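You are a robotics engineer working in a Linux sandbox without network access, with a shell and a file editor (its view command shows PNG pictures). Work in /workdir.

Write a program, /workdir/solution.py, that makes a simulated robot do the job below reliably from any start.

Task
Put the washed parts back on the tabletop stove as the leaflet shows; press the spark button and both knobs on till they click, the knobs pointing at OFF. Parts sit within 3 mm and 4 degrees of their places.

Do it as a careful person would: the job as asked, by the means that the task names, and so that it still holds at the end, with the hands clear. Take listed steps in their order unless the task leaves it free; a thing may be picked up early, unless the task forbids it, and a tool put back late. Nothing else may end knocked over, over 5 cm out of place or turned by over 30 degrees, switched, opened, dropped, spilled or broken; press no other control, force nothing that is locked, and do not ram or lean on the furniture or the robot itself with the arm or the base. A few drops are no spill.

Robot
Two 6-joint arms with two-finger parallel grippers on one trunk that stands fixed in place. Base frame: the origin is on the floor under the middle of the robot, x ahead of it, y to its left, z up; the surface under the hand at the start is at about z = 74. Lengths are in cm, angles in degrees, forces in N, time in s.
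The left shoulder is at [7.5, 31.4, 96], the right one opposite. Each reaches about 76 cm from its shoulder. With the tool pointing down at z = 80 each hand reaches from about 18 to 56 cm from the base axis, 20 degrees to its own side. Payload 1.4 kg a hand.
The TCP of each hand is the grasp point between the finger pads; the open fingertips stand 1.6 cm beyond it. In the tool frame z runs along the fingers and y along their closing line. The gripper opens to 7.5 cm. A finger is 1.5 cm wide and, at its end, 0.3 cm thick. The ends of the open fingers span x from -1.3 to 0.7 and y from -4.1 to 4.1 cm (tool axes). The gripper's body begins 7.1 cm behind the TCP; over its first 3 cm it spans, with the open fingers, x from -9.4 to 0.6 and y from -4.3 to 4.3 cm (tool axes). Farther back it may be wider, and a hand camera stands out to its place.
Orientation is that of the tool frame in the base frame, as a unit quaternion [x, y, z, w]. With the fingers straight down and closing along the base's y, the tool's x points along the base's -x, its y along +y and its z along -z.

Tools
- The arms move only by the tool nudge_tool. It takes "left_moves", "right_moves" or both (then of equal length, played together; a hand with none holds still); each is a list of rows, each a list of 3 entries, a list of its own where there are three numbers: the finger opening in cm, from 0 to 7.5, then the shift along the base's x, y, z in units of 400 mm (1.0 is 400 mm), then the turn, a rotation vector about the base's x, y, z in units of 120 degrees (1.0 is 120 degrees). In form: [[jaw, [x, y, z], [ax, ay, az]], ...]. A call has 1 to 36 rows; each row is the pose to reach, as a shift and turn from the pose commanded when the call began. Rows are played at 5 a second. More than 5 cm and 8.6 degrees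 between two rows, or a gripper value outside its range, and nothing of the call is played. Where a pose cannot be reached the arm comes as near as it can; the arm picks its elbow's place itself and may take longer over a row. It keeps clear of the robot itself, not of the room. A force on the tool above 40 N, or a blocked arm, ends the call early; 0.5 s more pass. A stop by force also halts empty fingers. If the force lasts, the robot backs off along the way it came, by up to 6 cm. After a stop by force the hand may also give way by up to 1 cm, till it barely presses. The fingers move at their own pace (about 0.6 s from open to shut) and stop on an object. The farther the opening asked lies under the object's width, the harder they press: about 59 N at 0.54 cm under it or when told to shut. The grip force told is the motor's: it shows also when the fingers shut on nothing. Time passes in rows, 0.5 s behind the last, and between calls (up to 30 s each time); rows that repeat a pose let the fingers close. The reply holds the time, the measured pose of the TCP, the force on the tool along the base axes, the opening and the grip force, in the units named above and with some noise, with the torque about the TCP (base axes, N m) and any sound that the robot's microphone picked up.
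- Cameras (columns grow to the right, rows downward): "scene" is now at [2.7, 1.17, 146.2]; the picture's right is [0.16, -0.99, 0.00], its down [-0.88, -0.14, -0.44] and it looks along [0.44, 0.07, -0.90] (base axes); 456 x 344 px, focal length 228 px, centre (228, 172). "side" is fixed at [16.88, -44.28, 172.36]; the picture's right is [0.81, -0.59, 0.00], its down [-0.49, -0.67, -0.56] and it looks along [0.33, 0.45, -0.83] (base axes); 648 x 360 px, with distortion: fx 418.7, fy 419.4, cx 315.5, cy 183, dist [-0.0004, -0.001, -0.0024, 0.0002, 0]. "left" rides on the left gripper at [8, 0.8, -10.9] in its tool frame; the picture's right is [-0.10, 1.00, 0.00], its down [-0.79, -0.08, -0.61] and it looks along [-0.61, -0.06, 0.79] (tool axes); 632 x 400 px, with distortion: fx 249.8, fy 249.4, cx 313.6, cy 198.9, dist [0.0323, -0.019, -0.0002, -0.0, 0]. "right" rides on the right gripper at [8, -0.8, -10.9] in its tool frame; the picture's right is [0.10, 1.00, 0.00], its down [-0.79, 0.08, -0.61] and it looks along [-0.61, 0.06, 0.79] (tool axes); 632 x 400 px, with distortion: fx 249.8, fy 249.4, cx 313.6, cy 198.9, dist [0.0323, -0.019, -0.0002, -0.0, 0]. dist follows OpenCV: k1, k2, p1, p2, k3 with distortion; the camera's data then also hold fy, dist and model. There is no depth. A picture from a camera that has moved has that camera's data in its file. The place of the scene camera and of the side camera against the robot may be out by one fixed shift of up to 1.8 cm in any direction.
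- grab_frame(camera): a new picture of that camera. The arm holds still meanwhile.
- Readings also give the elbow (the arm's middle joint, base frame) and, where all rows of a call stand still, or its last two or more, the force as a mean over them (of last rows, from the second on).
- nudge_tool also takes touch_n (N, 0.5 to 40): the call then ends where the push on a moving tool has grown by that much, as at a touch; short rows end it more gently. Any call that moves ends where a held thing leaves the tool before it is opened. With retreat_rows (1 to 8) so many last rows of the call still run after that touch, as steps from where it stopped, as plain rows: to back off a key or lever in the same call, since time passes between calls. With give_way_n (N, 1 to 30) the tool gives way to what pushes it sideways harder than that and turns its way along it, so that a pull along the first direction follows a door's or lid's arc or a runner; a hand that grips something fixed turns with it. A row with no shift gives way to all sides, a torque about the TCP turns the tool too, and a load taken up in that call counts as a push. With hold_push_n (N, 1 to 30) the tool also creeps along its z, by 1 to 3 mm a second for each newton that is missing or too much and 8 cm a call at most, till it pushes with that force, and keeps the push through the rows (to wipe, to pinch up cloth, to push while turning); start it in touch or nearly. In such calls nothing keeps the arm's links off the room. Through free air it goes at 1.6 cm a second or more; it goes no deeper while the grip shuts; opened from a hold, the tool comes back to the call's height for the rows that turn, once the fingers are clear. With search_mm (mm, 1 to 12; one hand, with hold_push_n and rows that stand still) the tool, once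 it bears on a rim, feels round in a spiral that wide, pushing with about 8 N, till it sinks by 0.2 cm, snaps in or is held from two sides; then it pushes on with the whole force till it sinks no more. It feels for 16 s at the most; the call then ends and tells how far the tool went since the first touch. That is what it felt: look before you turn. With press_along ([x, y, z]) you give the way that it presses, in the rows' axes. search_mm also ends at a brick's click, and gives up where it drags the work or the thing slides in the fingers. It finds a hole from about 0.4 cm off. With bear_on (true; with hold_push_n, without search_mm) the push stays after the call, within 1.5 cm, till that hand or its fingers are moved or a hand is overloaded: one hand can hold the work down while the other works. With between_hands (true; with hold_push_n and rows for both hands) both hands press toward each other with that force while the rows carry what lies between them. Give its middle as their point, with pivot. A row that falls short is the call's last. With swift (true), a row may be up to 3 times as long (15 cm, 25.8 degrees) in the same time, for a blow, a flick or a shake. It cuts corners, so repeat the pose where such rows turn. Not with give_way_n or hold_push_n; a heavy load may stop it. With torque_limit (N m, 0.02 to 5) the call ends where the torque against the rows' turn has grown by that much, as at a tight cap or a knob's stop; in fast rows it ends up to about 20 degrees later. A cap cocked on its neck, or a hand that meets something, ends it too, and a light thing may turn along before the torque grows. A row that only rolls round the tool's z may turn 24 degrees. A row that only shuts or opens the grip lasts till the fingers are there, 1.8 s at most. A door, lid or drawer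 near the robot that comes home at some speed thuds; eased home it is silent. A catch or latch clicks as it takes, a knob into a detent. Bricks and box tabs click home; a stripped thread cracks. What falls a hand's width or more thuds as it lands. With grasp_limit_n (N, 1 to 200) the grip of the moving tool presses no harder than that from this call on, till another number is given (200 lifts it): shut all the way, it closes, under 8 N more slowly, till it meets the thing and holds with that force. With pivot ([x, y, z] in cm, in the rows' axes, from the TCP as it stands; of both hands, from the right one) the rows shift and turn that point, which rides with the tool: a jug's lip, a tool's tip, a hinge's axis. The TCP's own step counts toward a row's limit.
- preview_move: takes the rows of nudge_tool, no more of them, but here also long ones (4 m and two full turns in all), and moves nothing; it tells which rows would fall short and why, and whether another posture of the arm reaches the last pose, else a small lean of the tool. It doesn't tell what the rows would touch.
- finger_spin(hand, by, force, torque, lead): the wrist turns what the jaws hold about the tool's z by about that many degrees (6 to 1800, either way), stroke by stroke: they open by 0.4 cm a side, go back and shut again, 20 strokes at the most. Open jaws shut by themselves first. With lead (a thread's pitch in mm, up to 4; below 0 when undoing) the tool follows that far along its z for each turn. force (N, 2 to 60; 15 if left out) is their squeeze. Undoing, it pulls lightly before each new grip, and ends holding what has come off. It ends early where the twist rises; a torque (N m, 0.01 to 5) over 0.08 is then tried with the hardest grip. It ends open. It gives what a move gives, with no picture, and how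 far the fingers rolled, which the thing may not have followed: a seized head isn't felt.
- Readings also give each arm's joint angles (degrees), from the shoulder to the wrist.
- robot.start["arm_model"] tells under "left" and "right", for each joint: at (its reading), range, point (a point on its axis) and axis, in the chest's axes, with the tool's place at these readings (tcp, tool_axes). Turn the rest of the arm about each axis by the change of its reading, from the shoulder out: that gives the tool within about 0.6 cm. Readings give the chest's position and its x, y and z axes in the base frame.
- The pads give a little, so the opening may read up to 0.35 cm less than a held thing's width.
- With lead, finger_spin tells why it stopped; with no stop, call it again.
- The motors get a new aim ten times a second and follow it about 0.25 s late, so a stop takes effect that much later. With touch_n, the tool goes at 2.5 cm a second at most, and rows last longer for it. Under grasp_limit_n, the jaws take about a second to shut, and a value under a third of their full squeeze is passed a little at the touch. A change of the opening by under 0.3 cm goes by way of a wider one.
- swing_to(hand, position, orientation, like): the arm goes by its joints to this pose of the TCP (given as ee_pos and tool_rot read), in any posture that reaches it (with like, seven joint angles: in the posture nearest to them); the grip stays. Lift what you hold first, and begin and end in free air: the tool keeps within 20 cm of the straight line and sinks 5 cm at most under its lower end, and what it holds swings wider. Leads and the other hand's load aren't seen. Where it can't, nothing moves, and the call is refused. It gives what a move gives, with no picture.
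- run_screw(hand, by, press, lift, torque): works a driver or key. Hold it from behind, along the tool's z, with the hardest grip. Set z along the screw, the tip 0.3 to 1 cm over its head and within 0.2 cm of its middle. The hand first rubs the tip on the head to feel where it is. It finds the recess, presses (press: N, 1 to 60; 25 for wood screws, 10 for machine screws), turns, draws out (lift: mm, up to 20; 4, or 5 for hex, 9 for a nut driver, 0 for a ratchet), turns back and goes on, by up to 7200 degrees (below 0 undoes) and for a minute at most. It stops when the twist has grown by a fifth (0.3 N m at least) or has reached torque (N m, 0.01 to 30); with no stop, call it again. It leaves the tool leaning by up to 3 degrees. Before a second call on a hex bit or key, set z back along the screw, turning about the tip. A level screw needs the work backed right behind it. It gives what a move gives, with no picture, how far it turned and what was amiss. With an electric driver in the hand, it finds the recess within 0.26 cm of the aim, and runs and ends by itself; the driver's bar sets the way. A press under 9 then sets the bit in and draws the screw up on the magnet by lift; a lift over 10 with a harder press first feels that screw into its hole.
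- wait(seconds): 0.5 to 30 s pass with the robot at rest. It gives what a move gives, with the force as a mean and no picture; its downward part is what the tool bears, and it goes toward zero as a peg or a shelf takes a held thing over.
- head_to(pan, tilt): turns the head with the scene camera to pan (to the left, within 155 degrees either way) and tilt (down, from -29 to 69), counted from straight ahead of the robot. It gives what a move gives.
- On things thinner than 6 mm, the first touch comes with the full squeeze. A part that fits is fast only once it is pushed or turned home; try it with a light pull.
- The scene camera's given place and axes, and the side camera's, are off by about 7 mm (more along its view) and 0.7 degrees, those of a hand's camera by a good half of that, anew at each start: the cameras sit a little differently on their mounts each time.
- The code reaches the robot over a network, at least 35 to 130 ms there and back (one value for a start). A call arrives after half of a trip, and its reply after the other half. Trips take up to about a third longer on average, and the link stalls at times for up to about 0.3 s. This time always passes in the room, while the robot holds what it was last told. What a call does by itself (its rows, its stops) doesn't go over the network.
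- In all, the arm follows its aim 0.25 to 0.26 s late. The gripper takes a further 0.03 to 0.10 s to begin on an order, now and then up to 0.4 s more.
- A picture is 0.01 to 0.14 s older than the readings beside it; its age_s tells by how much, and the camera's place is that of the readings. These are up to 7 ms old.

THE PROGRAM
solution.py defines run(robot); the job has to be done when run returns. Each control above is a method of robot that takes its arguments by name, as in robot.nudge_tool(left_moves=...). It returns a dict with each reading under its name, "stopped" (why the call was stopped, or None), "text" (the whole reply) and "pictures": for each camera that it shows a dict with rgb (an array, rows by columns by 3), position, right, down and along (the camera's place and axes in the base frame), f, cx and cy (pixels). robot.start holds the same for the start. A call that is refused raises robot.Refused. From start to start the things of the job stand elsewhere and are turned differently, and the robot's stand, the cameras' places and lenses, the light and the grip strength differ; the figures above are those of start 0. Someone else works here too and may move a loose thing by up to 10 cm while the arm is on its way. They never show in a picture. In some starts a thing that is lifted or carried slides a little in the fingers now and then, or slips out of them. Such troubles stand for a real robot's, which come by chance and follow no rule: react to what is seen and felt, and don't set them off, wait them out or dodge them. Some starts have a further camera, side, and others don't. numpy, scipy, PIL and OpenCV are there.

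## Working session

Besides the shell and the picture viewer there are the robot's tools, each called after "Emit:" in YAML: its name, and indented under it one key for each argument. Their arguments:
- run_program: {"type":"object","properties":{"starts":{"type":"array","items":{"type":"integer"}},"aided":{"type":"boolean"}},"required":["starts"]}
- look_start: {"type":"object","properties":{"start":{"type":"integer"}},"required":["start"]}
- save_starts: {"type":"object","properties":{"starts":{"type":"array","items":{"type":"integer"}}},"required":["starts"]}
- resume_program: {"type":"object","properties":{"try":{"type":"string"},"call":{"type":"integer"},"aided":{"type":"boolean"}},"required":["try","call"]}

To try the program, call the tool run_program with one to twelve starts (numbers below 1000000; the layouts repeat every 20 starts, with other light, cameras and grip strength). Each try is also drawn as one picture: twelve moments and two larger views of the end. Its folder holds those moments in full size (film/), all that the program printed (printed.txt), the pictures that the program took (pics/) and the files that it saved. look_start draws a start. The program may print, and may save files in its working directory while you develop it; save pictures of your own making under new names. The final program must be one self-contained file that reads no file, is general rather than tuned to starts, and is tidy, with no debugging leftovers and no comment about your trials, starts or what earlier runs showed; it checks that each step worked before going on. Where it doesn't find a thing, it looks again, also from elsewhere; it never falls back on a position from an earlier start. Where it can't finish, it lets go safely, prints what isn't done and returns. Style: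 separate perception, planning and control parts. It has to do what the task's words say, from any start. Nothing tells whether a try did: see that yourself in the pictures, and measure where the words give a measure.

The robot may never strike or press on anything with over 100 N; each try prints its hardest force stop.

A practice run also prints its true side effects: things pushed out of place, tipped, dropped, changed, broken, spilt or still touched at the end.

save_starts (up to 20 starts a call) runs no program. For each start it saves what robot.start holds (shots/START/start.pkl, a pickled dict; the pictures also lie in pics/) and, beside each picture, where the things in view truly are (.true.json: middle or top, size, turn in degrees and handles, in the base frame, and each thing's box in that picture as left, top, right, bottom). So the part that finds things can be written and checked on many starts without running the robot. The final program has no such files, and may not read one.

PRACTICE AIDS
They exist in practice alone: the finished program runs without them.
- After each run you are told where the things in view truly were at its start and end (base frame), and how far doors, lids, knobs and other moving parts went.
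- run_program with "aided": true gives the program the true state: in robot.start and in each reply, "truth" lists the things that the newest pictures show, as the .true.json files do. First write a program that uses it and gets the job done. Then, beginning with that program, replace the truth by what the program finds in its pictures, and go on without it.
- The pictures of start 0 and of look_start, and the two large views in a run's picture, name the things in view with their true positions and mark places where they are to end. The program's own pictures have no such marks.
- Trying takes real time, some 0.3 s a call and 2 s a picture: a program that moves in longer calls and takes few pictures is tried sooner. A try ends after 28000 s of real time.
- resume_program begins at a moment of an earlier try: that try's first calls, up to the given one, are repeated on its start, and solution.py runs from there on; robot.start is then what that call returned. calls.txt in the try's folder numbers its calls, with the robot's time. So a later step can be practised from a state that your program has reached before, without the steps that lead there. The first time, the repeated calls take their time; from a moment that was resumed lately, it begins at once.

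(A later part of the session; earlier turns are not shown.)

Emit:
run_program:
  starts: [9,11,12,13,14,15]
  aided: true

```text
start 9: the program ran to its end; ended at 980 s after 586 calls; force stops 0; side effects: none; picture: runs/038_start9/film.png
truly, at the start (base frame, cm): tabletop stove middle [45.7, 2.4, 78.3], turned -91.0 degrees; drip pan middle [55.6, 43.9, 75.3], turned -90.0 degrees; pan support middle [36.3, 43.9, 77.3], turned -90.0 degrees; large burner head middle [59.6, 29.2, 75.7], turned -90.0 degrees; large flame ring middle [50.6, -23.2, 75.2], turned -90.0 degrees; large burner cap middle [41.6, 29.2, 75.3], turned -90.0 degrees; drip pan middle [60.1, -46.2, 75.3], turned 173.0 degrees; pan support middle [35.6, -47.1, 77.2], turned 174.0 degrees; small burner head middle [70.6, -27.8, 75.1], turned 163.0 degrees; small flame ring middle [50.6, 29.2, 75.2], turned -90.0 degrees; small burner cap middle [39.7, -27.1, 75.3], turned 87.0 degrees; stove knob middle [33.2, 31.0, 76.0], turned 5.0 degrees; stove knob middle [31.0, -25.6, 76.0], turned -64.0 degrees; spark button middle [49.0, -30.7, 75.6], turned 0.0 degrees; teal draining board middle [46.1, 38.2, 74.3], turned -90.0 degrees; green draining board middle [46.1, -32.2, 74.3], turned -90.0 degrees
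truly, at the end (base frame, cm): tabletop stove middle [45.7, 2.4, 78.3], turned -91.0 degrees; drip pan middle [49.3, 11.9, 81.3], turned -110.0 degrees; pan support middle [49.4, 11.7, 83.6], turned -91.0 degrees; large burner head middle [49.2, 11.8, 82.5], turned -112.0 degrees; large flame ring middle [49.2, 11.8, 83.6], turned 48.0 degrees; large burner cap middle [49.3, 11.9, 84.4], turned -111.0 degrees; drip pan middle [48.7, -7.2, 81.3], turned 167.0 degrees; pan support middle [48.8, -7.2, 83.6], turned -91.0 degrees; small burner head middle [48.8, -7.2, 82.5], turned -168.0 degrees; small flame ring middle [48.7, -7.2, 83.6], turned -131.0 degrees; small burner cap middle [48.7, -7.2, 84.4], turned 106.0 degrees; stove knob middle [36.4, 12.1, 82.0], turned -90.0 degrees; stove knob middle [36.0, -6.9, 82.0], turned -90.0 degrees; spark button middle [36.2, 2.6, 81.6], turned -77.0 degrees; teal draining board middle [46.1, 38.2, 74.3], turned -90.0 degrees; green draining board middle [46.1, -32.2, 74.3], turned -90.0 degrees
[257] the pan support is not where it was; trying again
[327] forced drop of stove knob; trying again
[341] forced drop of stove knob; trying again
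[396] forced drop of stove knob; trying again
[421] righted stove knob (75,) by 75 -> 0
[472] forced drop of spark button; trying again
[486] forced drop of spark button; trying again
[495] the spark button may lie another way up; trying again
[500] the spark button may lie another way up; trying again
[507] the spark button may lie another way up; trying again
[534] the spark button may lie another way up; trying again
[559] righted spark button (85,) by 85 -> 0
[587] All parts are in their places.

start 11: the program ran to its end; ended at 1379 s after 498 calls; force stops 0; side effects: stove knob large on the floor; picture: runs/038_start11/film.png
truly, at the start (base frame, cm): tabletop stove middle [40.6, 8.0, 78.3], turned -90.0 degrees; drip pan middle [51.6, 48.1, 75.3], turned -92.0 degrees; pan support middle [32.3, 48.7, 77.3], turned -92.0 degrees; large burner head middle [55.1, 33.2, 75.7], turned -92.0 degrees; large flame ring middle [45.6, -18.2, 75.2], turned -90.0 degrees; large burner cap middle [37.1, 33.8, 75.3], turned -92.0 degrees; drip pan middle [58.8, -33.7, 75.3], turned -156.0 degrees; pan support middle [31.3, -32.9, 77.3], turned -90.0 degrees; small burner head middle [43.0, -34.4, 75.7], turned 94.0 degrees; small flame ring middle [46.1, 33.5, 75.2], turned -92.0 degrees; small burner cap middle [60.5, -20.3, 74.7], turned 1.0 degrees; stove knob middle [24.6, 31.0, 76.0], turned 147.0 degrees; stove knob middle [28.8, -14.5, 76.0], turned 97.0 degrees; spark button middle [44.9, -29.3, 75.6], turned 71.0 degrees; green draining board middle [41.1, -27.2, 74.3], turned -90.0 degrees; teal draining board middle [41.9, 42.7, 74.3], turned -92.0 degrees
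truly, at the end (base frame, cm): tabletop stove middle [40.6, 8.0, 78.3], turned -90.0 degrees; drip pan middle [44.0, 17.5, 81.3], turned -111.0 degrees; pan support middle [44.0, 17.5, 83.6], turned 180.0 degrees; large burner head middle [43.9, 17.5, 82.5], turned -116.0 degrees; large flame ring middle [44.0, 17.5, 83.6], turned -10.0 degrees; large burner cap middle [43.9, 17.5, 84.4], turned -122.0 degrees; drip pan middle [43.9, -1.6, 81.3], turned -163.0 degrees; pan support middle [43.9, -1.5, 83.6], turned 0.0 degrees; small burner head middle [44.0, -1.4, 82.5], turned 103.0 degrees; small flame ring middle [44.0, -1.3, 83.6], turned 176.0 degrees; small burner cap middle [44.0, -1.3, 84.4], turned 29.0 degrees; stove knob middle [40.9, 10.0, 1.4], turned -180.0 degrees; stove knob middle [31.2, 17.5, 82.0], turned -88.0 degrees; spark button middle [44.9, -29.3, 75.6], turned 71.0 degrees; teal draining board middle [41.9, 42.7, 74.3], turned -92.0 degrees; green draining board middle [41.1, -27.2, 74.3], turned -90.0 degrees
[184] the small flame ring has slipped from the fingers; trying again
[321] forced drop of stove knob; trying again
[498] no stove knob was found
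[499] Not done: right stove knob, spark button.

start 12: the program ran to its end; ended at 2735 s after 782 calls; force stops 0; side effects: stove knob large on the floor; picture: runs/038_start12/film.png
truly, at the start (base frame, cm): tabletop stove middle [50.6, 18.0, 78.3], turned -90.0 degrees; drip pan middle [60.6, 58.9, 75.3], turned -90.0 degrees; pan support middle [41.3, 58.9, 77.3], turned -90.0 degrees; large burner head middle [64.6, 44.2, 75.7], turned -90.0 degrees; large flame ring middle [54.3, -6.5, 75.2], turned 69.0 degrees; large burner cap middle [46.6, 44.2, 75.3], turned -90.0 degrees; drip pan middle [65.2, -30.5, 75.3], turned -16.0 degrees; pan support middle [39.9, -31.8, 77.2], turned 80.0 degrees; small burner head middle [67.2, -17.2, 75.7], turned 27.0 degrees; small flame ring middle [55.6, 44.2, 75.2], turned -90.0 degrees; small burner cap middle [44.0, -11.0, 75.3], turned 136.0 degrees; stove knob middle [37.6, 44.2, 76.0], turned -90.0 degrees; stove knob middle [35.9, -5.9, 76.0], turned 25.0 degrees; spark button middle [43.9, -17.7, 75.6], turned -58.0 degrees; teal draining board middle [51.1, 53.2, 74.3], turned -90.0 degrees; green draining board middle [51.1, -17.2, 74.3], turned -90.0 degrees
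truly, at the end (base frame, cm): tabletop stove middle [50.6, 18.0, 78.3], turned -90.0 degrees; drip pan middle [54.0, 27.4, 81.3], turned -89.0 degrees; pan support middle [54.0, 27.4, 83.6], turned 180.0 degrees; large burner head middle [54.0, 27.6, 82.5], turned -89.0 degrees; large flame ring middle [54.0, 27.5, 83.6], turned 90.0 degrees; large burner cap middle [54.0, 27.5, 84.4], turned -109.0 degrees; drip pan middle [54.0, 8.4, 81.3], turned -1.0 degrees; pan support middle [54.0, 8.7, 83.6], turned -180.0 degrees; small burner head middle [54.0, 8.6, 82.5], turned 48.0 degrees; small flame ring middle [54.0, 8.6, 83.6], turned -139.0 degrees; small burner cap middle [54.0, 8.5, 84.4], turned 166.0 degrees; stove knob middle [21.3, 57.7, 1.4], turned -118.0 degrees; stove knob middle [41.2, 27.5, 82.0], turned -89.0 degrees; spark button middle [43.9, -17.7, 75.6], turned -58.0 degrees; teal draining board middle [51.1, 53.2, 74.3], turned -90.0 degrees
[293] forced drop of stove knob; trying again
[307] the stove knob is not where it was; trying again
[417] the overturned stove knob is not where it was; trying again
[429] the overturned stove knob is out of reach; trying again
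[461] the overturned stove knob is out of reach; trying again
[464] the overturned stove knob is out of reach; trying again
[471] the overturned stove knob is out of reach; trying again
[481] the overturned stove knob is out of reach; trying again
[528] the stove knob may lie another way up; trying again
[578] the overturned stove knob is not where it was; trying again
[649] the overturned stove knob is out of reach; trying again
[782] no stove knob was found
[783] Not done: right stove knob, spark button.

start 13: the program ran to its end; ended at 784 s after 468 calls; force stops 0; side effects: none; picture: runs/038_start13/film.png
truly, at the start (base frame, cm): tabletop stove middle [35.7, 3.0, 78.3], turned -90.0 degrees; drip pan middle [46.9, 44.0, 75.3], turned -89.0 degrees; pan support middle [27.6, 43.6, 77.3], turned -89.0 degrees; large burner head middle [51.2, 29.4, 75.7], turned -89.0 degrees; large flame ring middle [29.1, -24.2, 75.2], turned -125.0 degrees; large burner cap middle [33.2, 29.0, 75.3], turned -89.0 degrees; drip pan middle [44.2, -39.2, 75.3], turned -92.0 degrees; pan support middle [27.8, -46.8, 77.3], turned 84.0 degrees; small burner head middle [57.6, -36.0, 75.1], turned 126.0 degrees; small flame ring middle [42.2, 29.2, 75.2], turned -89.0 degrees; small burner cap middle [21.3, -20.2, 75.3], turned 79.0 degrees; stove knob middle [24.5, 31.6, 76.0], turned -10.0 degrees; stove knob middle [21.0, -26.9, 76.0], turned -72.0 degrees; spark button middle [34.9, -31.4, 75.6], turned -92.0 degrees; green draining board middle [34.9, -33.2, 74.3], turned -92.0 degrees; teal draining board middle [37.5, 38.1, 74.3], turned -89.0 degrees
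truly, at the end (base frame, cm): tabletop stove middle [35.6, 3.0, 78.3], turned -90.0 degrees; drip pan middle [39.0, 12.5, 81.3], turned -141.0 degrees; pan support middle [39.0, 12.5, 83.6], turned 180.0 degrees; large burner head middle [38.9, 12.5, 82.5], turned -139.0 degrees; large flame ring middle [38.9, 12.6, 83.6], turned -135.0 degrees; large burner cap middle [38.9, 12.5, 84.4], turned -119.0 degrees; drip pan middle [38.9, -6.4, 81.3], turned -40.0 degrees; pan support middle [38.9, -6.5, 83.6], turned 180.0 degrees; small burner head middle [38.9, -6.5, 82.5], turned 176.0 degrees; small flame ring middle [38.9, -6.5, 83.6], turned -138.0 degrees; small burner cap middle [38.8, -6.4, 84.4], turned -141.0 degrees; stove knob middle [26.2, -6.5, 82.0], turned -90.0 degrees; stove knob middle [26.2, 12.5, 82.0], turned -92.0 degrees; spark button middle [26.2, 3.0, 81.6], turned -128.0 degrees; teal draining board middle [37.5, 38.1, 74.3], turned -89.0 degrees; green draining board middle [34.9, -33.2, 74.3], turned -92.0 degrees
[286] forced drop of stove knob; trying again
[340] the overturned stove knob is not where it was; trying again
[362] righted stove knob (115,) by 105 -> 0
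[395] forced drop of spark button; trying again
[417] righted spark button (90,) by 90 -> 90
[421] the spark button may lie another way up; trying again
[442] righted spark button (85,) by 85 -> 0
[469] All parts are in their places.

start 14: the program ran to its end; ended at 932 s after 659 calls; force stops 0; side effects: none; picture: runs/038_start14/film.png
truly, at the start (base frame, cm): tabletop stove middle [45.7, 8.0, 78.3], turned -90.0 degrees; drip pan middle [55.6, 48.9, 75.3], turned -90.0 degrees; pan support middle [36.3, 48.9, 77.3], turned -90.0 degrees; large burner head middle [59.6, 34.2, 75.7], turned -90.0 degrees; large flame ring middle [50.8, -16.8, 75.2], turned -18.0 degrees; large burner cap middle [41.6, 34.2, 75.3], turned -90.0 degrees; drip pan middle [58.5, -34.4, 75.3], turned -13.0 degrees; pan support middle [34.7, -36.6, 77.3], turned 16.0 degrees; small burner head middle [64.9, -18.4, 75.5], turned -46.0 degrees; small flame ring middle [50.6, 34.2, 75.2], turned -90.0 degrees; small burner cap middle [41.6, -18.2, 75.3], turned -90.0 degrees; stove knob middle [28.9, 36.0, 76.0], turned 167.0 degrees; stove knob middle [34.4, -16.7, 76.0], turned 18.0 degrees; spark button middle [46.1, -25.4, 75.6], turned -90.0 degrees; green draining board middle [46.1, -27.2, 74.3], turned -90.0 degrees; teal draining board middle [46.1, 43.2, 74.3], turned -90.0 degrees
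truly, at the end (base frame, cm): tabletop stove middle [45.6, 8.0, 78.3], turned -90.0 degrees; drip pan middle [49.1, 17.4, 81.3], turned -94.0 degrees; pan support middle [49.1, 17.4, 83.6], turned 180.0 degrees; large burner head middle [49.0, 17.5, 82.5], turned -120.0 degrees; large flame ring middle [49.0, 17.4, 83.6], turned 113.0 degrees; large burner cap middle [49.0, 17.5, 84.4], turned 178.0 degrees; drip pan middle [49.0, -1.6, 81.3], turned 26.0 degrees; pan support middle [48.9, -1.5, 83.6], turned 90.0 degrees; small burner head middle [49.0, -1.5, 82.5], turned -25.0 degrees; small flame ring middle [49.0, -1.4, 83.6], turned -130.0 degrees; small burner cap middle [49.0, -1.5, 84.4], turned -79.0 degrees; stove knob middle [36.2, 17.5, 82.0], turned -89.0 degrees; stove knob middle [36.2, -1.5, 82.0], turned -89.0 degrees; spark button middle [36.2, 8.0, 81.6], turned -162.0 degrees; teal draining board middle [46.1, 43.2, 74.3], turned -90.0 degrees; green draining board middle [46.1, -27.2, 74.3], turned -90.0 degrees
[215] the large burner cap has slipped from the fingers; trying again
[409] the left stove knob does not go home; trying again
[492] the left stove knob does not go home; trying again
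[535] forced drop of stove knob; trying again
[559] righted stove knob (145,) by 125 -> 0
[610] forced drop of spark button; trying again
[631] righted spark button (85,) by 85 -> 0
[660] All parts are in their places.

start 15: the program ran to its end; ended at 2088 s after 647 calls; force stops 0; side effects: stove knob small on the floor; picture: runs/038_start15/film.png
truly, at the start (base frame, cm): tabletop stove middle [45.7, 8.0, 78.3], turned -90.0 degrees; drip pan middle [55.6, 48.9, 75.3], turned -90.0 degrees; pan support middle [36.3, 48.9, 77.3], turned -90.0 degrees; large burner head middle [59.6, 34.2, 75.7], turned -90.0 degrees; large flame ring middle [50.6, -18.2, 75.2], turned -90.0 degrees; large burner cap middle [41.6, 34.2, 75.3], turned -90.0 degrees; drip pan middle [54.0, -37.7, 75.3], turned 10.0 degrees; pan support middle [36.3, -32.9, 77.3], turned -90.0 degrees; small burner head middle [69.3, -30.0, 75.1], turned 126.0 degrees; small flame ring middle [50.6, 34.2, 75.2], turned -90.0 degrees; small burner cap middle [41.6, -18.2, 75.3], turned -90.0 degrees; stove knob middle [33.1, 36.7, 76.0], turned 137.0 degrees; stove knob middle [27.9, -19.1, 75.9], turned 14.0 degrees; spark button middle [36.5, -20.8, 75.6], turned -16.0 degrees; green draining board middle [46.1, -27.2, 74.3], turned -90.0 degrees; teal draining board middle [46.1, 43.2, 74.3], turned -90.0 degrees
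truly, at the end (base frame, cm): tabletop stove middle [45.6, 8.0, 78.3], turned -90.0 degrees; drip pan middle [49.0, 17.4, 81.3], turned -157.0 degrees; pan support middle [49.0, 17.4, 83.6], turned 180.0 degrees; large burner head middle [48.9, 17.5, 82.5], turned -109.0 degrees; large flame ring middle [48.9, 17.5, 83.6], turned -20.0 degrees; large burner cap middle [48.9, 17.5, 84.4], turned -90.0 degrees; drip pan middle [49.0, -1.6, 81.3], turned 15.0 degrees; pan support middle [49.1, -1.5, 83.6], turned 0.0 degrees; small burner head middle [49.0, -1.5, 82.5], turned 157.0 degrees; small flame ring middle [48.9, -1.5, 83.6], turned -130.0 degrees; small burner cap middle [48.9, -1.5, 84.4], turned -79.0 degrees; stove knob middle [36.2, 17.5, 82.0], turned -89.0 degrees; stove knob middle [62.3, -20.4, 1.4], turned 69.0 degrees; spark button middle [36.5, -20.8, 75.6], turned -16.0 degrees; teal draining board middle [46.1, 43.2, 74.3], turned -90.0 degrees; green draining board middle [46.1, -27.2, 74.3], turned -90.0 degrees
[283] forced drop of stove knob; trying again
[297] forced drop of stove knob; trying again
[321] righted stove knob (115,) by 105 -> 0
[357] forced drop of stove knob; trying again
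[408] the overturned stove knob is not where it was; trying again
[438] the overturned stove knob is not where it was; trying again
[450] the overturned stove knob is not where it was; trying again
[480] the overturned stove knob is not where it was; trying again
[496] the overturned stove knob is not where it was; trying again
[526] the overturned stove knob is not where it was; trying again
[540] the overturned stove knob is not where it was; trying again
[552] the overturned stove knob is not where it was; trying again
[646] no stove knob was found
[648] Not done: right stove knob, spark button.
```

```bash
cd /workdir && cat src/*.py > solution.py && awk 'length>120' solution.py; python dev/lint.py solution.py | grep -v "unused param\|unused local" | head -20; wc -l solution.py; ls dev/old; diff <(cat dev/old/solution_035.py) solution.py | wc -l
```

```text
unused globals ['run']
unused methods []
unused attrs []
long lines []
2435 solution.py
solution_028.py
solution_033.py
solution_035.py
src_011b
src_012a
src_014
src_016
src_018
src_021
src_025b
src_028
src_031
src_033
src_035
238
```

Emit:
run_program:
  starts: [1036,1037,1038,1039,1040,1041,1042,1043,1044,1045,1046,1047]
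  aided: false

```text
start 1036: the program ran to its end; ended at 731 s after 206 calls; force stops 0; side effects: none; picture: runs/039_start1036/film.png
truly, at the start (base frame, cm): tabletop stove middle [50.6, 8.0, 78.3], turned -90.0 degrees; drip pan middle [60.6, 48.9, 75.3], turned -90.0 degrees; pan support middle [41.3, 48.9, 77.3], turned -90.0 degrees; large burner head middle [64.6, 34.2, 75.7], turned -90.0 degrees; large flame ring middle [73.9, -16.8, 74.6], turned 160.0 degrees; large burner cap middle [46.6, 34.2, 75.3], turned -90.0 degrees; drip pan middle [58.6, -39.6, 75.3], turned 11.0 degrees; pan support middle [40.6, -37.3, 77.3], turned -178.0 degrees; small burner head middle [64.6, -18.2, 75.7], turned -90.0 degrees; small flame ring middle [55.6, 34.2, 75.2], turned -90.0 degrees; small burner cap middle [57.8, -18.6, 75.3], turned 132.0 degrees; stove knob middle [37.6, 34.2, 76.0], turned -90.0 degrees; stove knob middle [33.4, -9.9, 75.4], turned -15.0 degrees; spark button middle [51.3, -20.1, 75.6], turned 1.0 degrees; green draining board middle [51.1, -27.2, 74.3], turned -90.0 degrees; teal draining board middle [51.1, 43.2, 74.3], turned -90.0 degrees
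truly, at the end (base frame, cm): tabletop stove middle [50.6, 8.0, 78.3], turned -90.0 degrees; drip pan middle [54.0, 17.6, 81.3], turned -170.0 degrees; pan support middle [41.3, 48.9, 77.3], turned -90.0 degrees; large burner head middle [54.0, 17.6, 82.5], turned -100.0 degrees; large flame ring middle [78.8, -14.3, 74.6], turned 121.0 degrees; large burner cap middle [46.6, 34.2, 75.3], turned -90.0 degrees; drip pan middle [54.0, -1.5, 81.3], turned 4.0 degrees; pan support middle [40.6, -37.3, 77.3], turned -178.0 degrees; small burner head middle [53.9, -1.5, 82.5], turned -70.0 degrees; small flame ring middle [55.6, 34.2, 75.2], turned -90.0 degrees; small burner cap middle [57.8, -18.6, 75.3], turned 132.0 degrees; stove knob middle [37.6, 34.2, 76.0], turned -90.0 degrees; stove knob middle [33.4, -9.9, 75.4], turned -15.0 degrees; spark button middle [51.3, -20.1, 75.6], turned 1.0 degrees; teal draining board middle [51.1, 43.2, 74.3], turned -90.0 degrees; green draining board middle [51.1, -27.2, 74.3], turned -90.0 degrees
the fingers did not shut on the large flame ring; trying again
the large flame ring is out of reach; trying again
the large flame ring is out of reach; trying again
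the large flame ring is out of reach; trying again
the large flame ring is out of reach; trying again
the large flame ring is out of reach; trying again
the large flame ring is out of reach; trying again
the large flame ring is out of reach; trying again
the large flame ring is out of reach; trying again
the large flame ring is out of reach; trying again
the large flame ring is out of reach; trying again
the large flame ring is out of reach; trying again
the large flame ring is out of reach; trying again
the large flame ring is out of reach; trying again
Not done: left large flame ring, right small flame ring, left large burner cap, right small burner cap, left pan support, right pan support, left stove knob, right stove knob, spark button.

start 1037: the program ran to its end; ended at 624 s after 404 calls; force stops 0; side effects: none; picture: runs/039_start1037/film.png
truly, at the start (base frame, cm): tabletop stove middle [45.6, 13.0, 78.3], turned -90.0 degrees; drip pan middle [55.6, 53.9, 75.3], turned -90.0 degrees; pan support middle [36.3, 53.9, 77.3], turned -90.0 degrees; large burner head middle [59.6, 39.2, 75.7], turned -90.0 degrees; large flame ring middle [49.5, -14.4, 75.2], turned -90.0 degrees; large burner cap middle [41.6, 39.2, 75.3], turned -90.0 degrees; drip pan middle [63.2, -32.4, 75.3], turned 54.0 degrees; pan support middle [34.6, -33.3, 77.3], turned 82.0 degrees; small burner head middle [70.5, -14.6, 75.1], turned -109.0 degrees; small flame ring middle [50.6, 39.2, 75.2], turned -90.0 degrees; small burner cap middle [29.6, -19.3, 75.3], turned 97.0 degrees; stove knob middle [33.9, 42.9, 76.0], turned -129.0 degrees; stove knob middle [32.1, -11.6, 76.0], turned 143.0 degrees; spark button middle [52.3, -19.7, 75.6], turned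 95.0 degrees; green draining board middle [45.1, -23.5, 74.3], turned -90.0 degrees; teal draining board middle [46.1, 48.2, 74.3], turned -90.0 degrees
truly, at the end (base frame, cm): tabletop stove middle [45.6, 13.0, 78.3], turned -90.0 degrees; drip pan middle [49.0, 22.6, 81.3], turned -174.0 degrees; pan support middle [49.0, 22.5, 83.6], turned -180.0 degrees; large burner head middle [49.0, 22.5, 82.5], turned -110.0 degrees; large flame ring middle [49.0, 22.5, 83.6], turned 40.0 degrees; large burner cap middle [49.0, 22.5, 84.4], turned 132.0 degrees; drip pan middle [49.1, 3.5, 81.3], turned 77.0 degrees; pan support middle [49.1, 3.6, 83.6], turned -180.0 degrees; small burner head middle [48.9, 3.5, 82.5], turned -68.0 degrees; small flame ring middle [48.9, 3.6, 83.6], turned 167.0 degrees; small burner cap middle [48.9, 3.5, 84.4], turned 128.0 degrees; stove knob middle [36.2, 22.5, 82.0], turned -90.0 degrees; stove knob middle [36.2, 3.5, 82.0], turned -89.0 degrees; spark button middle [36.2, 13.0, 81.6], turned 145.0 degrees; teal draining board middle [46.1, 48.2, 74.3], turned -90.0 degrees; green draining board middle [45.1, -23.5, 74.3], turned -90.0 degrees
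the small flame ring has slipped from the fingers; trying again
the large burner cap has slipped from the fingers; trying again
the stove knob has slipped from the fingers; trying again
All parts are in their places.

start 1038: the program ran to its end; ended at 613 s after 404 calls; force stops 0; side effects: none; picture: runs/039_start1038/film.png
truly, at the start (base frame, cm): tabletop stove middle [40.7, 8.0, 78.3], turned -90.0 degrees; drip pan middle [50.6, 48.9, 75.3], turned -90.0 degrees; pan support middle [31.3, 48.9, 77.3], turned -90.0 degrees; large burner head middle [54.6, 34.2, 75.7], turned -90.0 degrees; large flame ring middle [47.0, -15.7, 75.2], turned -173.0 degrees; large burner cap middle [36.6, 34.2, 75.3], turned -90.0 degrees; drip pan middle [59.5, -36.2, 75.2], turned -23.0 degrees; pan support middle [37.8, -41.7, 77.2], turned -161.0 degrees; small burner head middle [62.7, -19.1, 75.1], turned -71.0 degrees; small flame ring middle [45.6, 34.2, 75.2], turned -90.0 degrees; small burner cap middle [40.7, -24.5, 75.3], turned 84.0 degrees; stove knob middle [24.2, 36.9, 76.0], turned 63.0 degrees; stove knob middle [29.0, -15.2, 76.0], turned 67.0 degrees; spark button middle [46.9, -22.2, 75.6], turned 73.0 degrees; green draining board middle [41.1, -27.2, 74.3], turned -90.0 degrees; teal draining board middle [41.1, 43.2, 74.3], turned -90.0 degrees
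truly, at the end (base frame, cm): tabletop stove middle [40.7, 8.0, 78.3], turned -90.0 degrees; drip pan middle [44.0, 17.5, 81.3], turned -149.0 degrees; pan support middle [44.1, 17.4, 83.6], turned -180.0 degrees; large burner head middle [44.0, 17.5, 82.5], turned -121.0 degrees; large flame ring middle [44.1, 17.5, 83.6], turned -44.0 degrees; large burner cap middle [44.1, 17.5, 84.4], turned -121.0 degrees; drip pan middle [43.9, -1.6, 81.3], turned -29.0 degrees; pan support middle [44.0, -1.5, 83.6], turned -90.0 degrees; small burner head middle [43.9, -1.5, 82.5], turned -3.0 degrees; small flame ring middle [43.9, -1.6, 83.6], turned 138.0 degrees; small burner cap middle [43.9, -1.6, 84.4], turned 103.0 degrees; stove knob middle [31.2, 17.5, 82.0], turned -89.0 degrees; stove knob middle [31.2, -1.5, 82.0], turned -90.0 degrees; spark button middle [31.2, 8.0, 81.6], turned 113.0 degrees; teal draining board middle [41.1, 43.2, 74.3], turned -90.0 degrees; green draining board middle [41.1, -27.2, 74.3], turned -90.0 degrees
the small burner head is not where it was; trying again
the small flame ring has slipped from the fingers; trying again
All parts are in their places.

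start 1039: the program ran to its end; ended at 499 s after 350 calls; force stops 0; side effects: none; picture: runs/039_start1039/film.png
truly, at the start (base frame, cm): tabletop stove middle [40.6, 12.8, 78.3], turned -90.0 degrees; drip pan middle [50.6, 53.9, 75.3], turned -90.0 degrees; pan support middle [31.3, 53.9, 77.3], turned -90.0 degrees; large burner head middle [54.6, 39.2, 75.7], turned -90.0 degrees; large flame ring middle [42.3, -17.0, 75.2], turned -87.0 degrees; large burner cap middle [24.4, 42.0, 75.3], turned -81.0 degrees; drip pan middle [58.5, -35.8, 75.2], turned -161.0 degrees; pan support middle [31.0, -29.6, 77.3], turned -91.0 degrees; small burner head middle [67.0, -15.2, 75.1], turned 131.0 degrees; small flame ring middle [45.6, 39.2, 75.2], turned -90.0 degrees; small burner cap middle [33.9, -16.5, 75.3], turned -30.0 degrees; stove knob middle [23.1, 33.3, 75.7], turned 2.0 degrees; stove knob middle [27.6, -14.9, 76.0], turned -91.0 degrees; spark button middle [41.0, -22.3, 75.6], turned -91.0 degrees; green draining board middle [40.9, -24.1, 74.3], turned -91.0 degrees; teal draining board middle [41.1, 48.2, 74.3], turned -90.0 degrees
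truly, at the end (base frame, cm): tabletop stove middle [40.6, 12.8, 78.3], turned -90.0 degrees; drip pan middle [43.9, 22.3, 81.3], turned -157.0 degrees; pan support middle [43.9, 22.3, 83.6], turned -180.0 degrees; large burner head middle [43.9, 22.3, 82.5], turned -110.0 degrees; large flame ring middle [43.9, 22.3, 83.6], turned -17.0 degrees; large burner cap middle [43.9, 22.3, 84.4], turned -151.0 degrees; drip pan middle [43.9, 3.2, 81.3], turned -101.0 degrees; pan support middle [44.0, 3.3, 83.6], turned 1.0 degrees; small burner head middle [44.0, 3.3, 82.5], turned 161.0 degrees; small flame ring middle [44.0, 3.4, 83.6], turned -143.0 degrees; small burner cap middle [44.0, 3.3, 84.4], turned -20.0 degrees; stove knob middle [31.1, 22.2, 82.0], turned -90.0 degrees; stove knob middle [31.2, 3.2, 82.0], turned -90.0 degrees; spark button middle [31.2, 12.7, 81.6], turned -51.0 degrees; teal draining board middle [41.1, 48.2, 74.3], turned -90.0 degrees; green draining board middle [40.9, -24.1, 74.3], turned -91.0 degrees
All parts are in their places.

start 1040: the program ran to its end; ended at 619 s after 402 calls; force stops 0; side effects: none; picture: runs/039_start1040/film.png
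truly, at the start (base frame, cm): tabletop stove middle [43.8, 12.5, 78.3], turned -90.0 degrees; drip pan middle [55.5, 53.6, 75.3], turned -92.0 degrees; pan support middle [36.2, 54.3, 77.3], turned -92.0 degrees; large burner head middle [59.0, 38.8, 75.7], turned -92.0 degrees; large flame ring middle [51.5, -36.5, 75.1], turned 146.0 degrees; large burner cap middle [41.0, 39.4, 75.3], turned -92.0 degrees; drip pan middle [65.3, -30.0, 75.2], turned -91.0 degrees; pan support middle [34.8, -32.9, 77.3], turned 81.0 degrees; small burner head middle [64.4, -13.6, 75.5], turned 126.0 degrees; small flame ring middle [50.0, 39.1, 75.2], turned -92.0 degrees; small burner cap middle [49.8, -26.1, 75.3], turned -145.0 degrees; stove knob middle [33.4, 36.7, 76.0], turned 76.0 degrees; stove knob middle [29.1, -17.6, 76.0], turned -71.0 degrees; spark button middle [49.2, -19.7, 75.6], turned -35.0 degrees; teal draining board middle [45.8, 48.2, 74.3], turned -92.0 degrees; green draining board middle [46.1, -22.2, 74.3], turned -90.0 degrees
truly, at the end (base frame, cm): tabletop stove middle [43.8, 12.5, 78.3], turned -90.0 degrees; drip pan middle [47.2, 22.0, 81.3], turned -169.0 degrees; pan support middle [47.3, 22.1, 83.6], turned 180.0 degrees; large burner head middle [47.2, 22.0, 82.5], turned -113.0 degrees; large flame ring middle [47.2, 22.0, 83.6], turned -96.0 degrees; large burner cap middle [47.2, 22.1, 84.4], turned -113.0 degrees; drip pan middle [47.2, 2.9, 81.3], turned -25.0 degrees; pan support middle [47.2, 3.0, 83.6], turned 90.0 degrees; small burner head middle [47.1, 3.1, 82.5], turned 176.0 degrees; small flame ring middle [47.2, 3.0, 83.6], turned -133.0 degrees; small burner cap middle [47.1, 3.1, 84.4], turned -115.0 degrees; stove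 knob middle [34.4, 22.0, 82.0], turned -89.0 degrees; stove knob middle [34.3, 3.0, 82.0], turned -92.0 degrees; spark button middle [34.4, 12.5, 81.6], turned 14.0 degrees; teal draining board middle [45.8, 48.2, 74.3], turned -92.0 degrees; green draining board middle [46.1, -22.2, 74.3], turned -90.0 degrees
All parts are in their places.

start 1041: the program ran to its end; ended at 495 s after 340 calls; force stops 0; side effects: none; picture: runs/039_start1041/film.png
truly, at the start (base frame, cm): tabletop stove middle [40.7, 18.0, 78.3], turned -90.0 degrees; drip pan middle [51.5, 57.8, 75.3], turned -91.0 degrees; pan support middle [32.2, 58.0, 77.3], turned -91.0 degrees; large burner head middle [55.3, 43.1, 75.7], turned -91.0 degrees; large flame ring middle [67.5, -12.4, 74.6], turned 30.0 degrees; large burner cap middle [37.3, 43.3, 75.3], turned -91.0 degrees; drip pan middle [54.5, -30.7, 75.3], turned -31.0 degrees; pan support middle [30.4, -31.3, 77.3], turned -16.0 degrees; small burner head middle [52.9, -11.0, 75.7], turned -109.0 degrees; small flame ring middle [46.3, 43.2, 75.2], turned -91.0 degrees; small burner cap middle [41.6, -10.6, 75.3], turned 179.0 degrees; stove knob middle [29.0, 41.9, 76.0], turned 24.0 degrees; stove knob middle [30.4, -7.1, 76.0], turned -152.0 degrees; spark button middle [32.5, -12.5, 75.6], turned -170.0 degrees; teal draining board middle [41.9, 52.2, 74.3], turned -91.0 degrees; green draining board middle [39.7, -17.3, 74.3], turned -88.0 degrees
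truly, at the end (base frame, cm): tabletop stove middle [40.6, 18.0, 78.3], turned -90.0 degrees; drip pan middle [44.0, 27.6, 81.3], turned -81.0 degrees; pan support middle [44.0, 27.5, 83.6], turned -180.0 degrees; large burner head middle [44.0, 27.6, 82.5], turned -111.0 degrees; large flame ring middle [44.0, 27.5, 83.6], turned 100.0 degrees; large burner cap middle [44.0, 27.5, 84.4], turned -131.0 degrees; drip pan middle [44.0, 8.5, 81.3], turned -43.0 degrees; pan support middle [44.0, 8.4, 83.6], turned 90.0 degrees; small burner head middle [44.0, 8.6, 82.5], turned -89.0 degrees; small flame ring middle [44.0, 8.6, 83.6], turned -141.0 degrees; small burner cap middle [44.0, 8.6, 84.4], turned -160.0 degrees; stove knob middle [31.2, 27.5, 82.0], turned -89.0 degrees; stove knob middle [31.2, 8.5, 82.0], turned -89.0 degrees; spark button middle [31.2, 18.0, 81.6], turned -116.0 degrees; teal draining board middle [41.9, 52.2, 74.3], turned -91.0 degrees; green draining board middle [39.7, -17.3, 74.3], turned -88.0 degrees
the spark button is not where it was; trying again
All parts are in their places.

start 1042: the program ran to its end; ended at 567 s after 391 calls; force stops 0; side effects: none; picture: runs/039_start1042/film.png
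truly, at the start (base frame, cm): tabletop stove middle [45.6, 3.0, 78.3], turned -90.0 degrees; drip pan middle [56.6, 43.4, 75.3], turned -91.0 degrees; pan support middle [37.3, 43.8, 77.3], turned -91.0 degrees; large burner head middle [60.3, 28.6, 75.7], turned -91.0 degrees; large flame ring middle [50.6, -23.2, 75.2], turned -90.0 degrees; large burner cap middle [42.3, 29.0, 75.3], turned -91.0 degrees; drip pan middle [53.8, -42.3, 75.3], turned -76.0 degrees; pan support middle [36.3, -37.9, 77.3], turned -90.0 degrees; small burner head middle [69.5, -27.7, 75.1], turned 7.0 degrees; small flame ring middle [51.3, 28.8, 75.2], turned -91.0 degrees; small burner cap middle [40.6, -26.8, 75.3], turned 33.0 degrees; stove knob middle [30.5, 26.3, 76.0], turned 70.0 degrees; stove knob middle [29.3, -20.7, 76.0], turned -30.0 degrees; spark button middle [46.1, -30.4, 75.6], turned -90.0 degrees; teal draining board middle [47.0, 37.9, 74.3], turned -91.0 degrees; green draining board middle [46.1, -32.2, 74.3], turned -90.0 degrees
truly, at the end (base frame, cm): tabletop stove middle [45.6, 3.0, 78.3], turned -90.0 degrees; drip pan middle [49.0, 12.5, 81.3], turned -156.0 degrees; pan support middle [49.0, 12.5, 83.6], turned -90.0 degrees; large burner head middle [49.0, 12.4, 82.5], turned -111.0 degrees; large flame ring middle [49.0, 12.4, 83.6], turned 27.0 degrees; large burner cap middle [49.0, 12.5, 84.4], turned -111.0 degrees; drip pan middle [49.0, -6.5, 81.3], turned -50.0 degrees; pan support middle [49.0, -6.5, 83.6], turned 0.0 degrees; small burner head middle [49.0, -6.4, 82.5], turned 38.0 degrees; small flame ring middle [49.0, -6.5, 83.6], turned -151.0 degrees; small burner cap middle [49.0, -6.5, 84.4], turned 64.0 degrees; stove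 knob middle [36.2, 12.5, 82.0], turned -89.0 degrees; stove knob middle [36.2, -6.5, 82.0], turned -92.0 degrees; spark button middle [36.2, 3.0, 81.6], turned -40.0 degrees; teal draining board middle [47.0, 37.9, 74.3], turned -91.0 degrees; green draining board middle [46.1, -32.2, 74.3], turned -90.0 degrees
the large flame ring has slipped from the fingers; trying again
the pan support has slipped from the fingers; trying again
All parts are in their places.

start 1043: the program ran to its end; ended at 715 s after 488 calls; force stops 0; side effects: none; picture: runs/039_start1043/film.png
truly, at the start (base frame, cm): tabletop stove middle [45.6, 18.0, 78.3], turned -90.0 degrees; drip pan middle [55.6, 58.9, 75.3], turned -90.0 degrees; pan support middle [36.3, 58.9, 77.3], turned -90.0 degrees; large burner head middle [59.6, 44.2, 75.7], turned -90.0 degrees; large flame ring middle [50.0, -7.3, 75.2], turned 63.0 degrees; large burner cap middle [41.6, 44.2, 75.3], turned -90.0 degrees; drip pan middle [54.6, -29.4, 75.3], turned 91.0 degrees; pan support middle [36.7, -23.4, 77.3], turned -92.0 degrees; small burner head middle [71.3, -13.2, 75.1], turned -39.0 degrees; small flame ring middle [50.6, 44.2, 75.2], turned -90.0 degrees; small burner cap middle [59.6, -8.0, 75.3], turned -103.0 degrees; stove knob middle [31.5, 45.6, 76.0], turned 147.0 degrees; stove knob middle [29.7, -7.1, 76.0], turned -82.0 degrees; spark button middle [41.8, -11.8, 75.6], turned -178.0 degrees; teal draining board middle [46.1, 53.2, 74.3], turned -90.0 degrees; green draining board middle [46.7, -18.0, 74.3], turned -92.0 degrees
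truly, at the end (base frame, cm): tabletop stove middle [45.6, 18.0, 78.3], turned -90.0 degrees; drip pan middle [49.0, 27.5, 81.3], turned 157.0 degrees; pan support middle [49.0, 27.4, 83.6], turned 180.0 degrees; large burner head middle [49.0, 27.5, 82.5], turned -110.0 degrees; large flame ring middle [49.0, 27.5, 83.6], turned 74.0 degrees; large burner cap middle [49.0, 27.5, 84.4], turned -110.0 degrees; drip pan middle [48.9, 8.4, 81.3], turned 55.0 degrees; pan support middle [49.0, 8.6, 83.6], turned -90.0 degrees; small burner head middle [49.0, 8.5, 82.5], turned 21.0 degrees; small flame ring middle [49.0, 8.5, 83.6], turned -139.0 degrees; small burner cap middle [49.0, 8.5, 84.4], turned 7.0 degrees; stove knob middle [36.2, 27.5, 82.0], turned -89.0 degrees; stove knob middle [36.2, 8.5, 82.0], turned -89.0 degrees; spark button middle [36.2, 18.0, 81.6], turned -147.0 degrees; teal draining board middle [46.1, 53.2, 74.3], turned -90.0 degrees; green draining board middle [46.7, -18.0, 74.3], turned -92.0 degrees
the small burner cap cannot be put down as it is held; trying again
the small burner cap cannot be put down as it is held; trying again
the small burner cap cannot be put down as it is held; trying again
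the small burner cap cannot be put down as it is held; trying again
the small burner cap cannot be put down as it is held; trying again
the small burner cap cannot be put down as it is held; trying again
All parts are in their places.

start 1044: the program ran to its end; ended at 196 s after 112 calls; force stops 0; side effects: none; picture: runs/039_start1044/film.png
truly, at the start (base frame, cm): tabletop stove middle [42.9, 2.3, 78.3], turned -88.0 degrees; drip pan middle [55.9, 43.8, 75.3], turned -88.0 degrees; pan support middle [36.6, 43.0, 77.3], turned -88.0 degrees; large burner head middle [60.5, 29.3, 75.7], turned -88.0 degrees; large flame ring middle [50.6, -23.2, 75.2], turned -90.0 degrees; large burner cap middle [42.5, 28.5, 75.3], turned -88.0 degrees; drip pan middle [57.0, -45.1, 75.3], turned 44.0 degrees; pan support middle [38.0, -39.1, 77.3], turned 88.0 degrees; small burner head middle [59.0, -29.8, 75.7], turned 5.0 degrees; small flame ring middle [51.5, 28.9, 75.2], turned -88.0 degrees; small burner cap middle [38.7, -24.9, 75.3], turned -169.0 degrees; stove knob middle [33.9, 30.4, 76.0], turned 140.0 degrees; stove knob middle [30.4, -24.9, 76.0], turned -126.0 degrees; spark button middle [49.0, -29.0, 75.6], turned -89.0 degrees; teal draining board middle [46.7, 37.7, 74.3], turned -88.0 degrees; green draining board middle [46.1, -32.2, 74.3], turned -90.0 degrees
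truly, at the end (base frame, cm): tabletop stove middle [42.9, 2.3, 78.3], turned -88.0 degrees; drip pan middle [45.9, 12.0, 81.3], turned -107.0 degrees; pan support middle [36.6, 43.0, 77.3], turned -88.0 degrees; large burner head middle [60.5, 29.3, 75.7], turned -88.0 degrees; large flame ring middle [50.6, -23.2, 75.2], turned -90.0 degrees; large burner cap middle [42.5, 28.5, 75.3], turned -88.0 degrees; drip pan middle [46.5, -7.1, 81.3], turned 123.0 degrees; pan support middle [38.0, -39.1, 77.3], turned 88.0 degrees; small burner head middle [59.0, -29.8, 75.7], turned 5.0 degrees; small flame ring middle [51.5, 28.9, 75.2], turned -88.0 degrees; small burner cap middle [38.7, -24.9, 75.3], turned -169.0 degrees; stove knob middle [33.9, 30.4, 76.0], turned 140.0 degrees; stove knob middle [30.4, -24.9, 76.0], turned -126.0 degrees; spark button middle [49.0, -29.0, 75.6], turned -89.0 degrees; green draining board middle [46.1, -32.2, 74.3], turned -90.0 degrees; stove leaflet middle [78.1, -0.3, 87.3], turned -83.0 degrees
the right arm has no free way; trying again
the right arm has no free way; trying again
the right arm has no free way; trying again
the right arm has no free way; trying again
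the right arm has no free way; trying again
the right arm has no free way; trying again
the right arm has no free way; trying again
the right arm has no free way; trying again
the right arm has no free way; trying again
the right arm has no free way; trying again
the right arm has no free way; trying again
the right arm has no free way; trying again
the right arm has no free way; trying again
the right arm has no free way; trying again
the right arm has no free way; trying again
the right arm has no free way; trying again
the right arm has no free way; trying again
Not done: left large burner head, right small burner head, left large flame ring, right small flame ring, left large burner cap, right small burner cap, left pan support, right pan support, left stove knob, right stove knob, spark button.

start 1045: the program ran to its end; ended at 662 s after 427 calls; force stops 0; side effects: none; picture: runs/039_start1045/film.png
truly, at the start (base frame, cm): tabletop stove middle [50.2, 7.8, 78.3], turned -91.0 degrees; drip pan middle [60.6, 48.9, 75.3], turned -90.0 degrees; pan support middle [41.3, 48.9, 77.3], turned -90.0 degrees; large burner head middle [64.6, 34.2, 75.7], turned -90.0 degrees; large flame ring middle [55.6, -18.6, 75.2], turned -86.0 degrees; large burner cap middle [46.6, 34.2, 75.3], turned -90.0 degrees; drip pan middle [65.7, -32.0, 75.3], turned -14.0 degrees; pan support middle [42.3, -34.2, 77.3], turned -86.0 degrees; small burner head middle [65.6, -16.1, 75.7], turned 96.0 degrees; small flame ring middle [55.6, 34.2, 75.2], turned -90.0 degrees; small burner cap middle [47.7, -20.5, 75.3], turned 47.0 degrees; stove knob middle [34.0, 36.1, 76.0], turned -134.0 degrees; stove knob middle [34.6, -22.8, 76.0], turned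 61.0 degrees; spark button middle [51.6, -26.1, 75.6], turned -86.0 degrees; green draining board middle [51.7, -27.9, 74.3], turned -86.0 degrees; teal draining board middle [51.1, 43.2, 74.3], turned -90.0 degrees
truly, at the end (base frame, cm): tabletop stove middle [50.2, 7.8, 78.3], turned -91.0 degrees; drip pan middle [53.7, 17.2, 81.3], turned -68.0 degrees; pan support middle [53.8, 17.2, 83.6], turned 179.0 degrees; large burner head middle [53.6, 17.2, 82.5], turned -100.0 degrees; large flame ring middle [53.7, 17.2, 83.6], turned 103.0 degrees; large burner cap middle [53.7, 17.3, 84.4], turned -110.0 degrees; drip pan middle [53.4, -1.7, 81.3], turned -11.0 degrees; pan support middle [53.4, -1.7, 83.6], turned 0.0 degrees; small burner head middle [53.4, -1.8, 82.5], turned 106.0 degrees; small flame ring middle [53.4, -1.7, 83.6], turned -130.0 degrees; small burner cap middle [53.4, -1.8, 84.4], turned 57.0 degrees; stove knob middle [40.9, 17.4, 82.0], turned -90.0 degrees; stove knob middle [40.7, -1.6, 82.0], turned -91.0 degrees; spark button middle [40.8, 7.9, 81.6], turned -89.0 degrees; teal draining board middle [51.1, 43.2, 74.3], turned -90.0 degrees; green draining board middle [51.7, -27.9, 74.3], turned -86.0 degrees
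the drip pan has slipped from the fingers; trying again
the large flame ring has slipped from the fingers; trying again
the spark button is not where it was; trying again
All parts are in their places.

start 1046: the program ran to its end; ended at 578 s after 398 calls; force stops 0; side effects: none; picture: runs/039_start1046/film.png
truly, at the start (base frame, cm): tabletop stove middle [45.7, 13.0, 78.3], turned -90.0 degrees; drip pan middle [55.6, 53.4, 75.3], turned -92.0 degrees; pan support middle [36.3, 54.0, 77.3], turned -92.0 degrees; large burner head middle [59.1, 38.6, 75.7], turned -92.0 degrees; large flame ring middle [46.8, -11.5, 75.2], turned -48.0 degrees; large burner cap middle [41.1, 39.2, 75.3], turned -92.0 degrees; drip pan middle [57.5, -35.3, 75.3], turned 93.0 degrees; pan support middle [34.7, -28.2, 77.3], turned 10.0 degrees; small burner head middle [59.6, -13.2, 75.7], turned -90.0 degrees; small flame ring middle [50.1, 38.9, 75.2], turned -92.0 degrees; small burner cap middle [70.6, -12.6, 74.7], turned -168.0 degrees; stove knob middle [33.7, 43.5, 76.0], turned -162.0 degrees; stove knob middle [35.7, -13.8, 76.0], turned -110.0 degrees; spark button middle [45.5, -23.7, 75.6], turned 91.0 degrees; green draining board middle [46.1, -22.2, 74.3], turned -90.0 degrees; teal draining board middle [45.9, 48.0, 74.3], turned -92.0 degrees
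truly, at the end (base frame, cm): tabletop stove middle [45.6, 13.0, 78.3], turned -90.0 degrees; drip pan middle [49.1, 22.6, 81.3], turned -169.0 degrees; pan support middle [49.2, 22.5, 83.6], turned -180.0 degrees; large burner head middle [49.0, 22.6, 82.5], turned -113.0 degrees; large flame ring middle [49.0, 22.5, 83.6], turned -39.0 degrees; large burner cap middle [49.0, 22.6, 84.4], turned -113.0 degrees; drip pan middle [49.0, 3.5, 81.3], turned 86.0 degrees; pan support middle [48.9, 3.4, 83.6], turned 0.0 degrees; small burner head middle [49.0, 3.5, 82.5], turned -71.0 degrees; small flame ring middle [49.1, 3.5, 83.6], turned -135.0 degrees; small burner cap middle [49.1, 3.5, 84.4], turned -139.0 degrees; stove knob middle [36.2, 22.5, 82.0], turned -88.0 degrees; stove knob middle [36.2, 3.5, 82.0], turned -91.0 degrees; spark button middle [36.2, 13.0, 81.6], turned 131.0 degrees; teal draining board middle [45.9, 48.0, 74.3], turned -92.0 degrees; green draining board middle [46.1, -22.2, 74.3], turned -90.0 degrees
All parts are in their places.

start 1047: the program ran to its end; ended at 521 s after 354 calls; force stops 0; side effects: none; picture: runs/039_start1047/film.png
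truly, at the start (base frame, cm): tabletop stove middle [40.6, 8.0, 78.3], turned -90.0 degrees; drip pan middle [50.6, 48.9, 75.3], turned -90.0 degrees; pan support middle [31.3, 48.9, 77.3], turned -90.0 degrees; large burner head middle [54.6, 34.2, 75.7], turned -90.0 degrees; large flame ring middle [45.6, -18.2, 75.2], turned -90.0 degrees; large burner cap middle [36.6, 34.2, 75.3], turned -90.0 degrees; drip pan middle [61.2, -33.6, 75.1], turned 57.0 degrees; pan support middle [37.0, -37.9, 77.3], turned 62.0 degrees; small burner head middle [55.3, -14.7, 75.7], turned 8.0 degrees; small flame ring middle [45.6, 34.2, 75.2], turned -90.0 degrees; small burner cap middle [34.8, -15.6, 75.3], turned -143.0 degrees; stove knob middle [29.3, 37.8, 76.0], turned 93.0 degrees; stove knob middle [24.2, -18.2, 76.0], turned -120.0 degrees; spark button middle [41.1, -25.4, 75.6], turned -90.0 degrees; teal draining board middle [41.1, 43.2, 74.3], turned -90.0 degrees; green draining board middle [41.1, -27.2, 74.3], turned -90.0 degrees
truly, at the end (base frame, cm): tabletop stove middle [40.6, 8.0, 78.3], turned -90.0 degrees; drip pan middle [44.0, 17.6, 81.3], turned -124.0 degrees; pan support middle [44.0, 17.5, 83.6], turned -180.0 degrees; large burner head middle [44.0, 17.5, 82.5], turned -71.0 degrees; large flame ring middle [44.0, 17.5, 83.6], turned -11.0 degrees; large burner cap middle [44.0, 17.5, 84.4], turned -121.0 degrees; drip pan middle [43.9, -1.5, 81.3], turned 39.0 degrees; pan support middle [43.9, -1.5, 83.6], turned 90.0 degrees; small burner head middle [44.0, -1.5, 82.5], turned 68.0 degrees; small flame ring middle [43.9, -1.4, 83.6], turned -130.0 degrees; small burner cap middle [43.9, -1.4, 84.4], turned 166.0 degrees; stove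 knob middle [31.2, 17.5, 82.0], turned -89.0 degrees; stove knob middle [31.2, -1.5, 82.0], turned -90.0 degrees; spark button middle [31.2, 8.0, 81.6], turned -40.0 degrees; teal draining board middle [41.1, 43.2, 74.3], turned -90.0 degrees; green draining board middle [41.1, -27.2, 74.3], turned -90.0 degrees
All parts are in their places.
```

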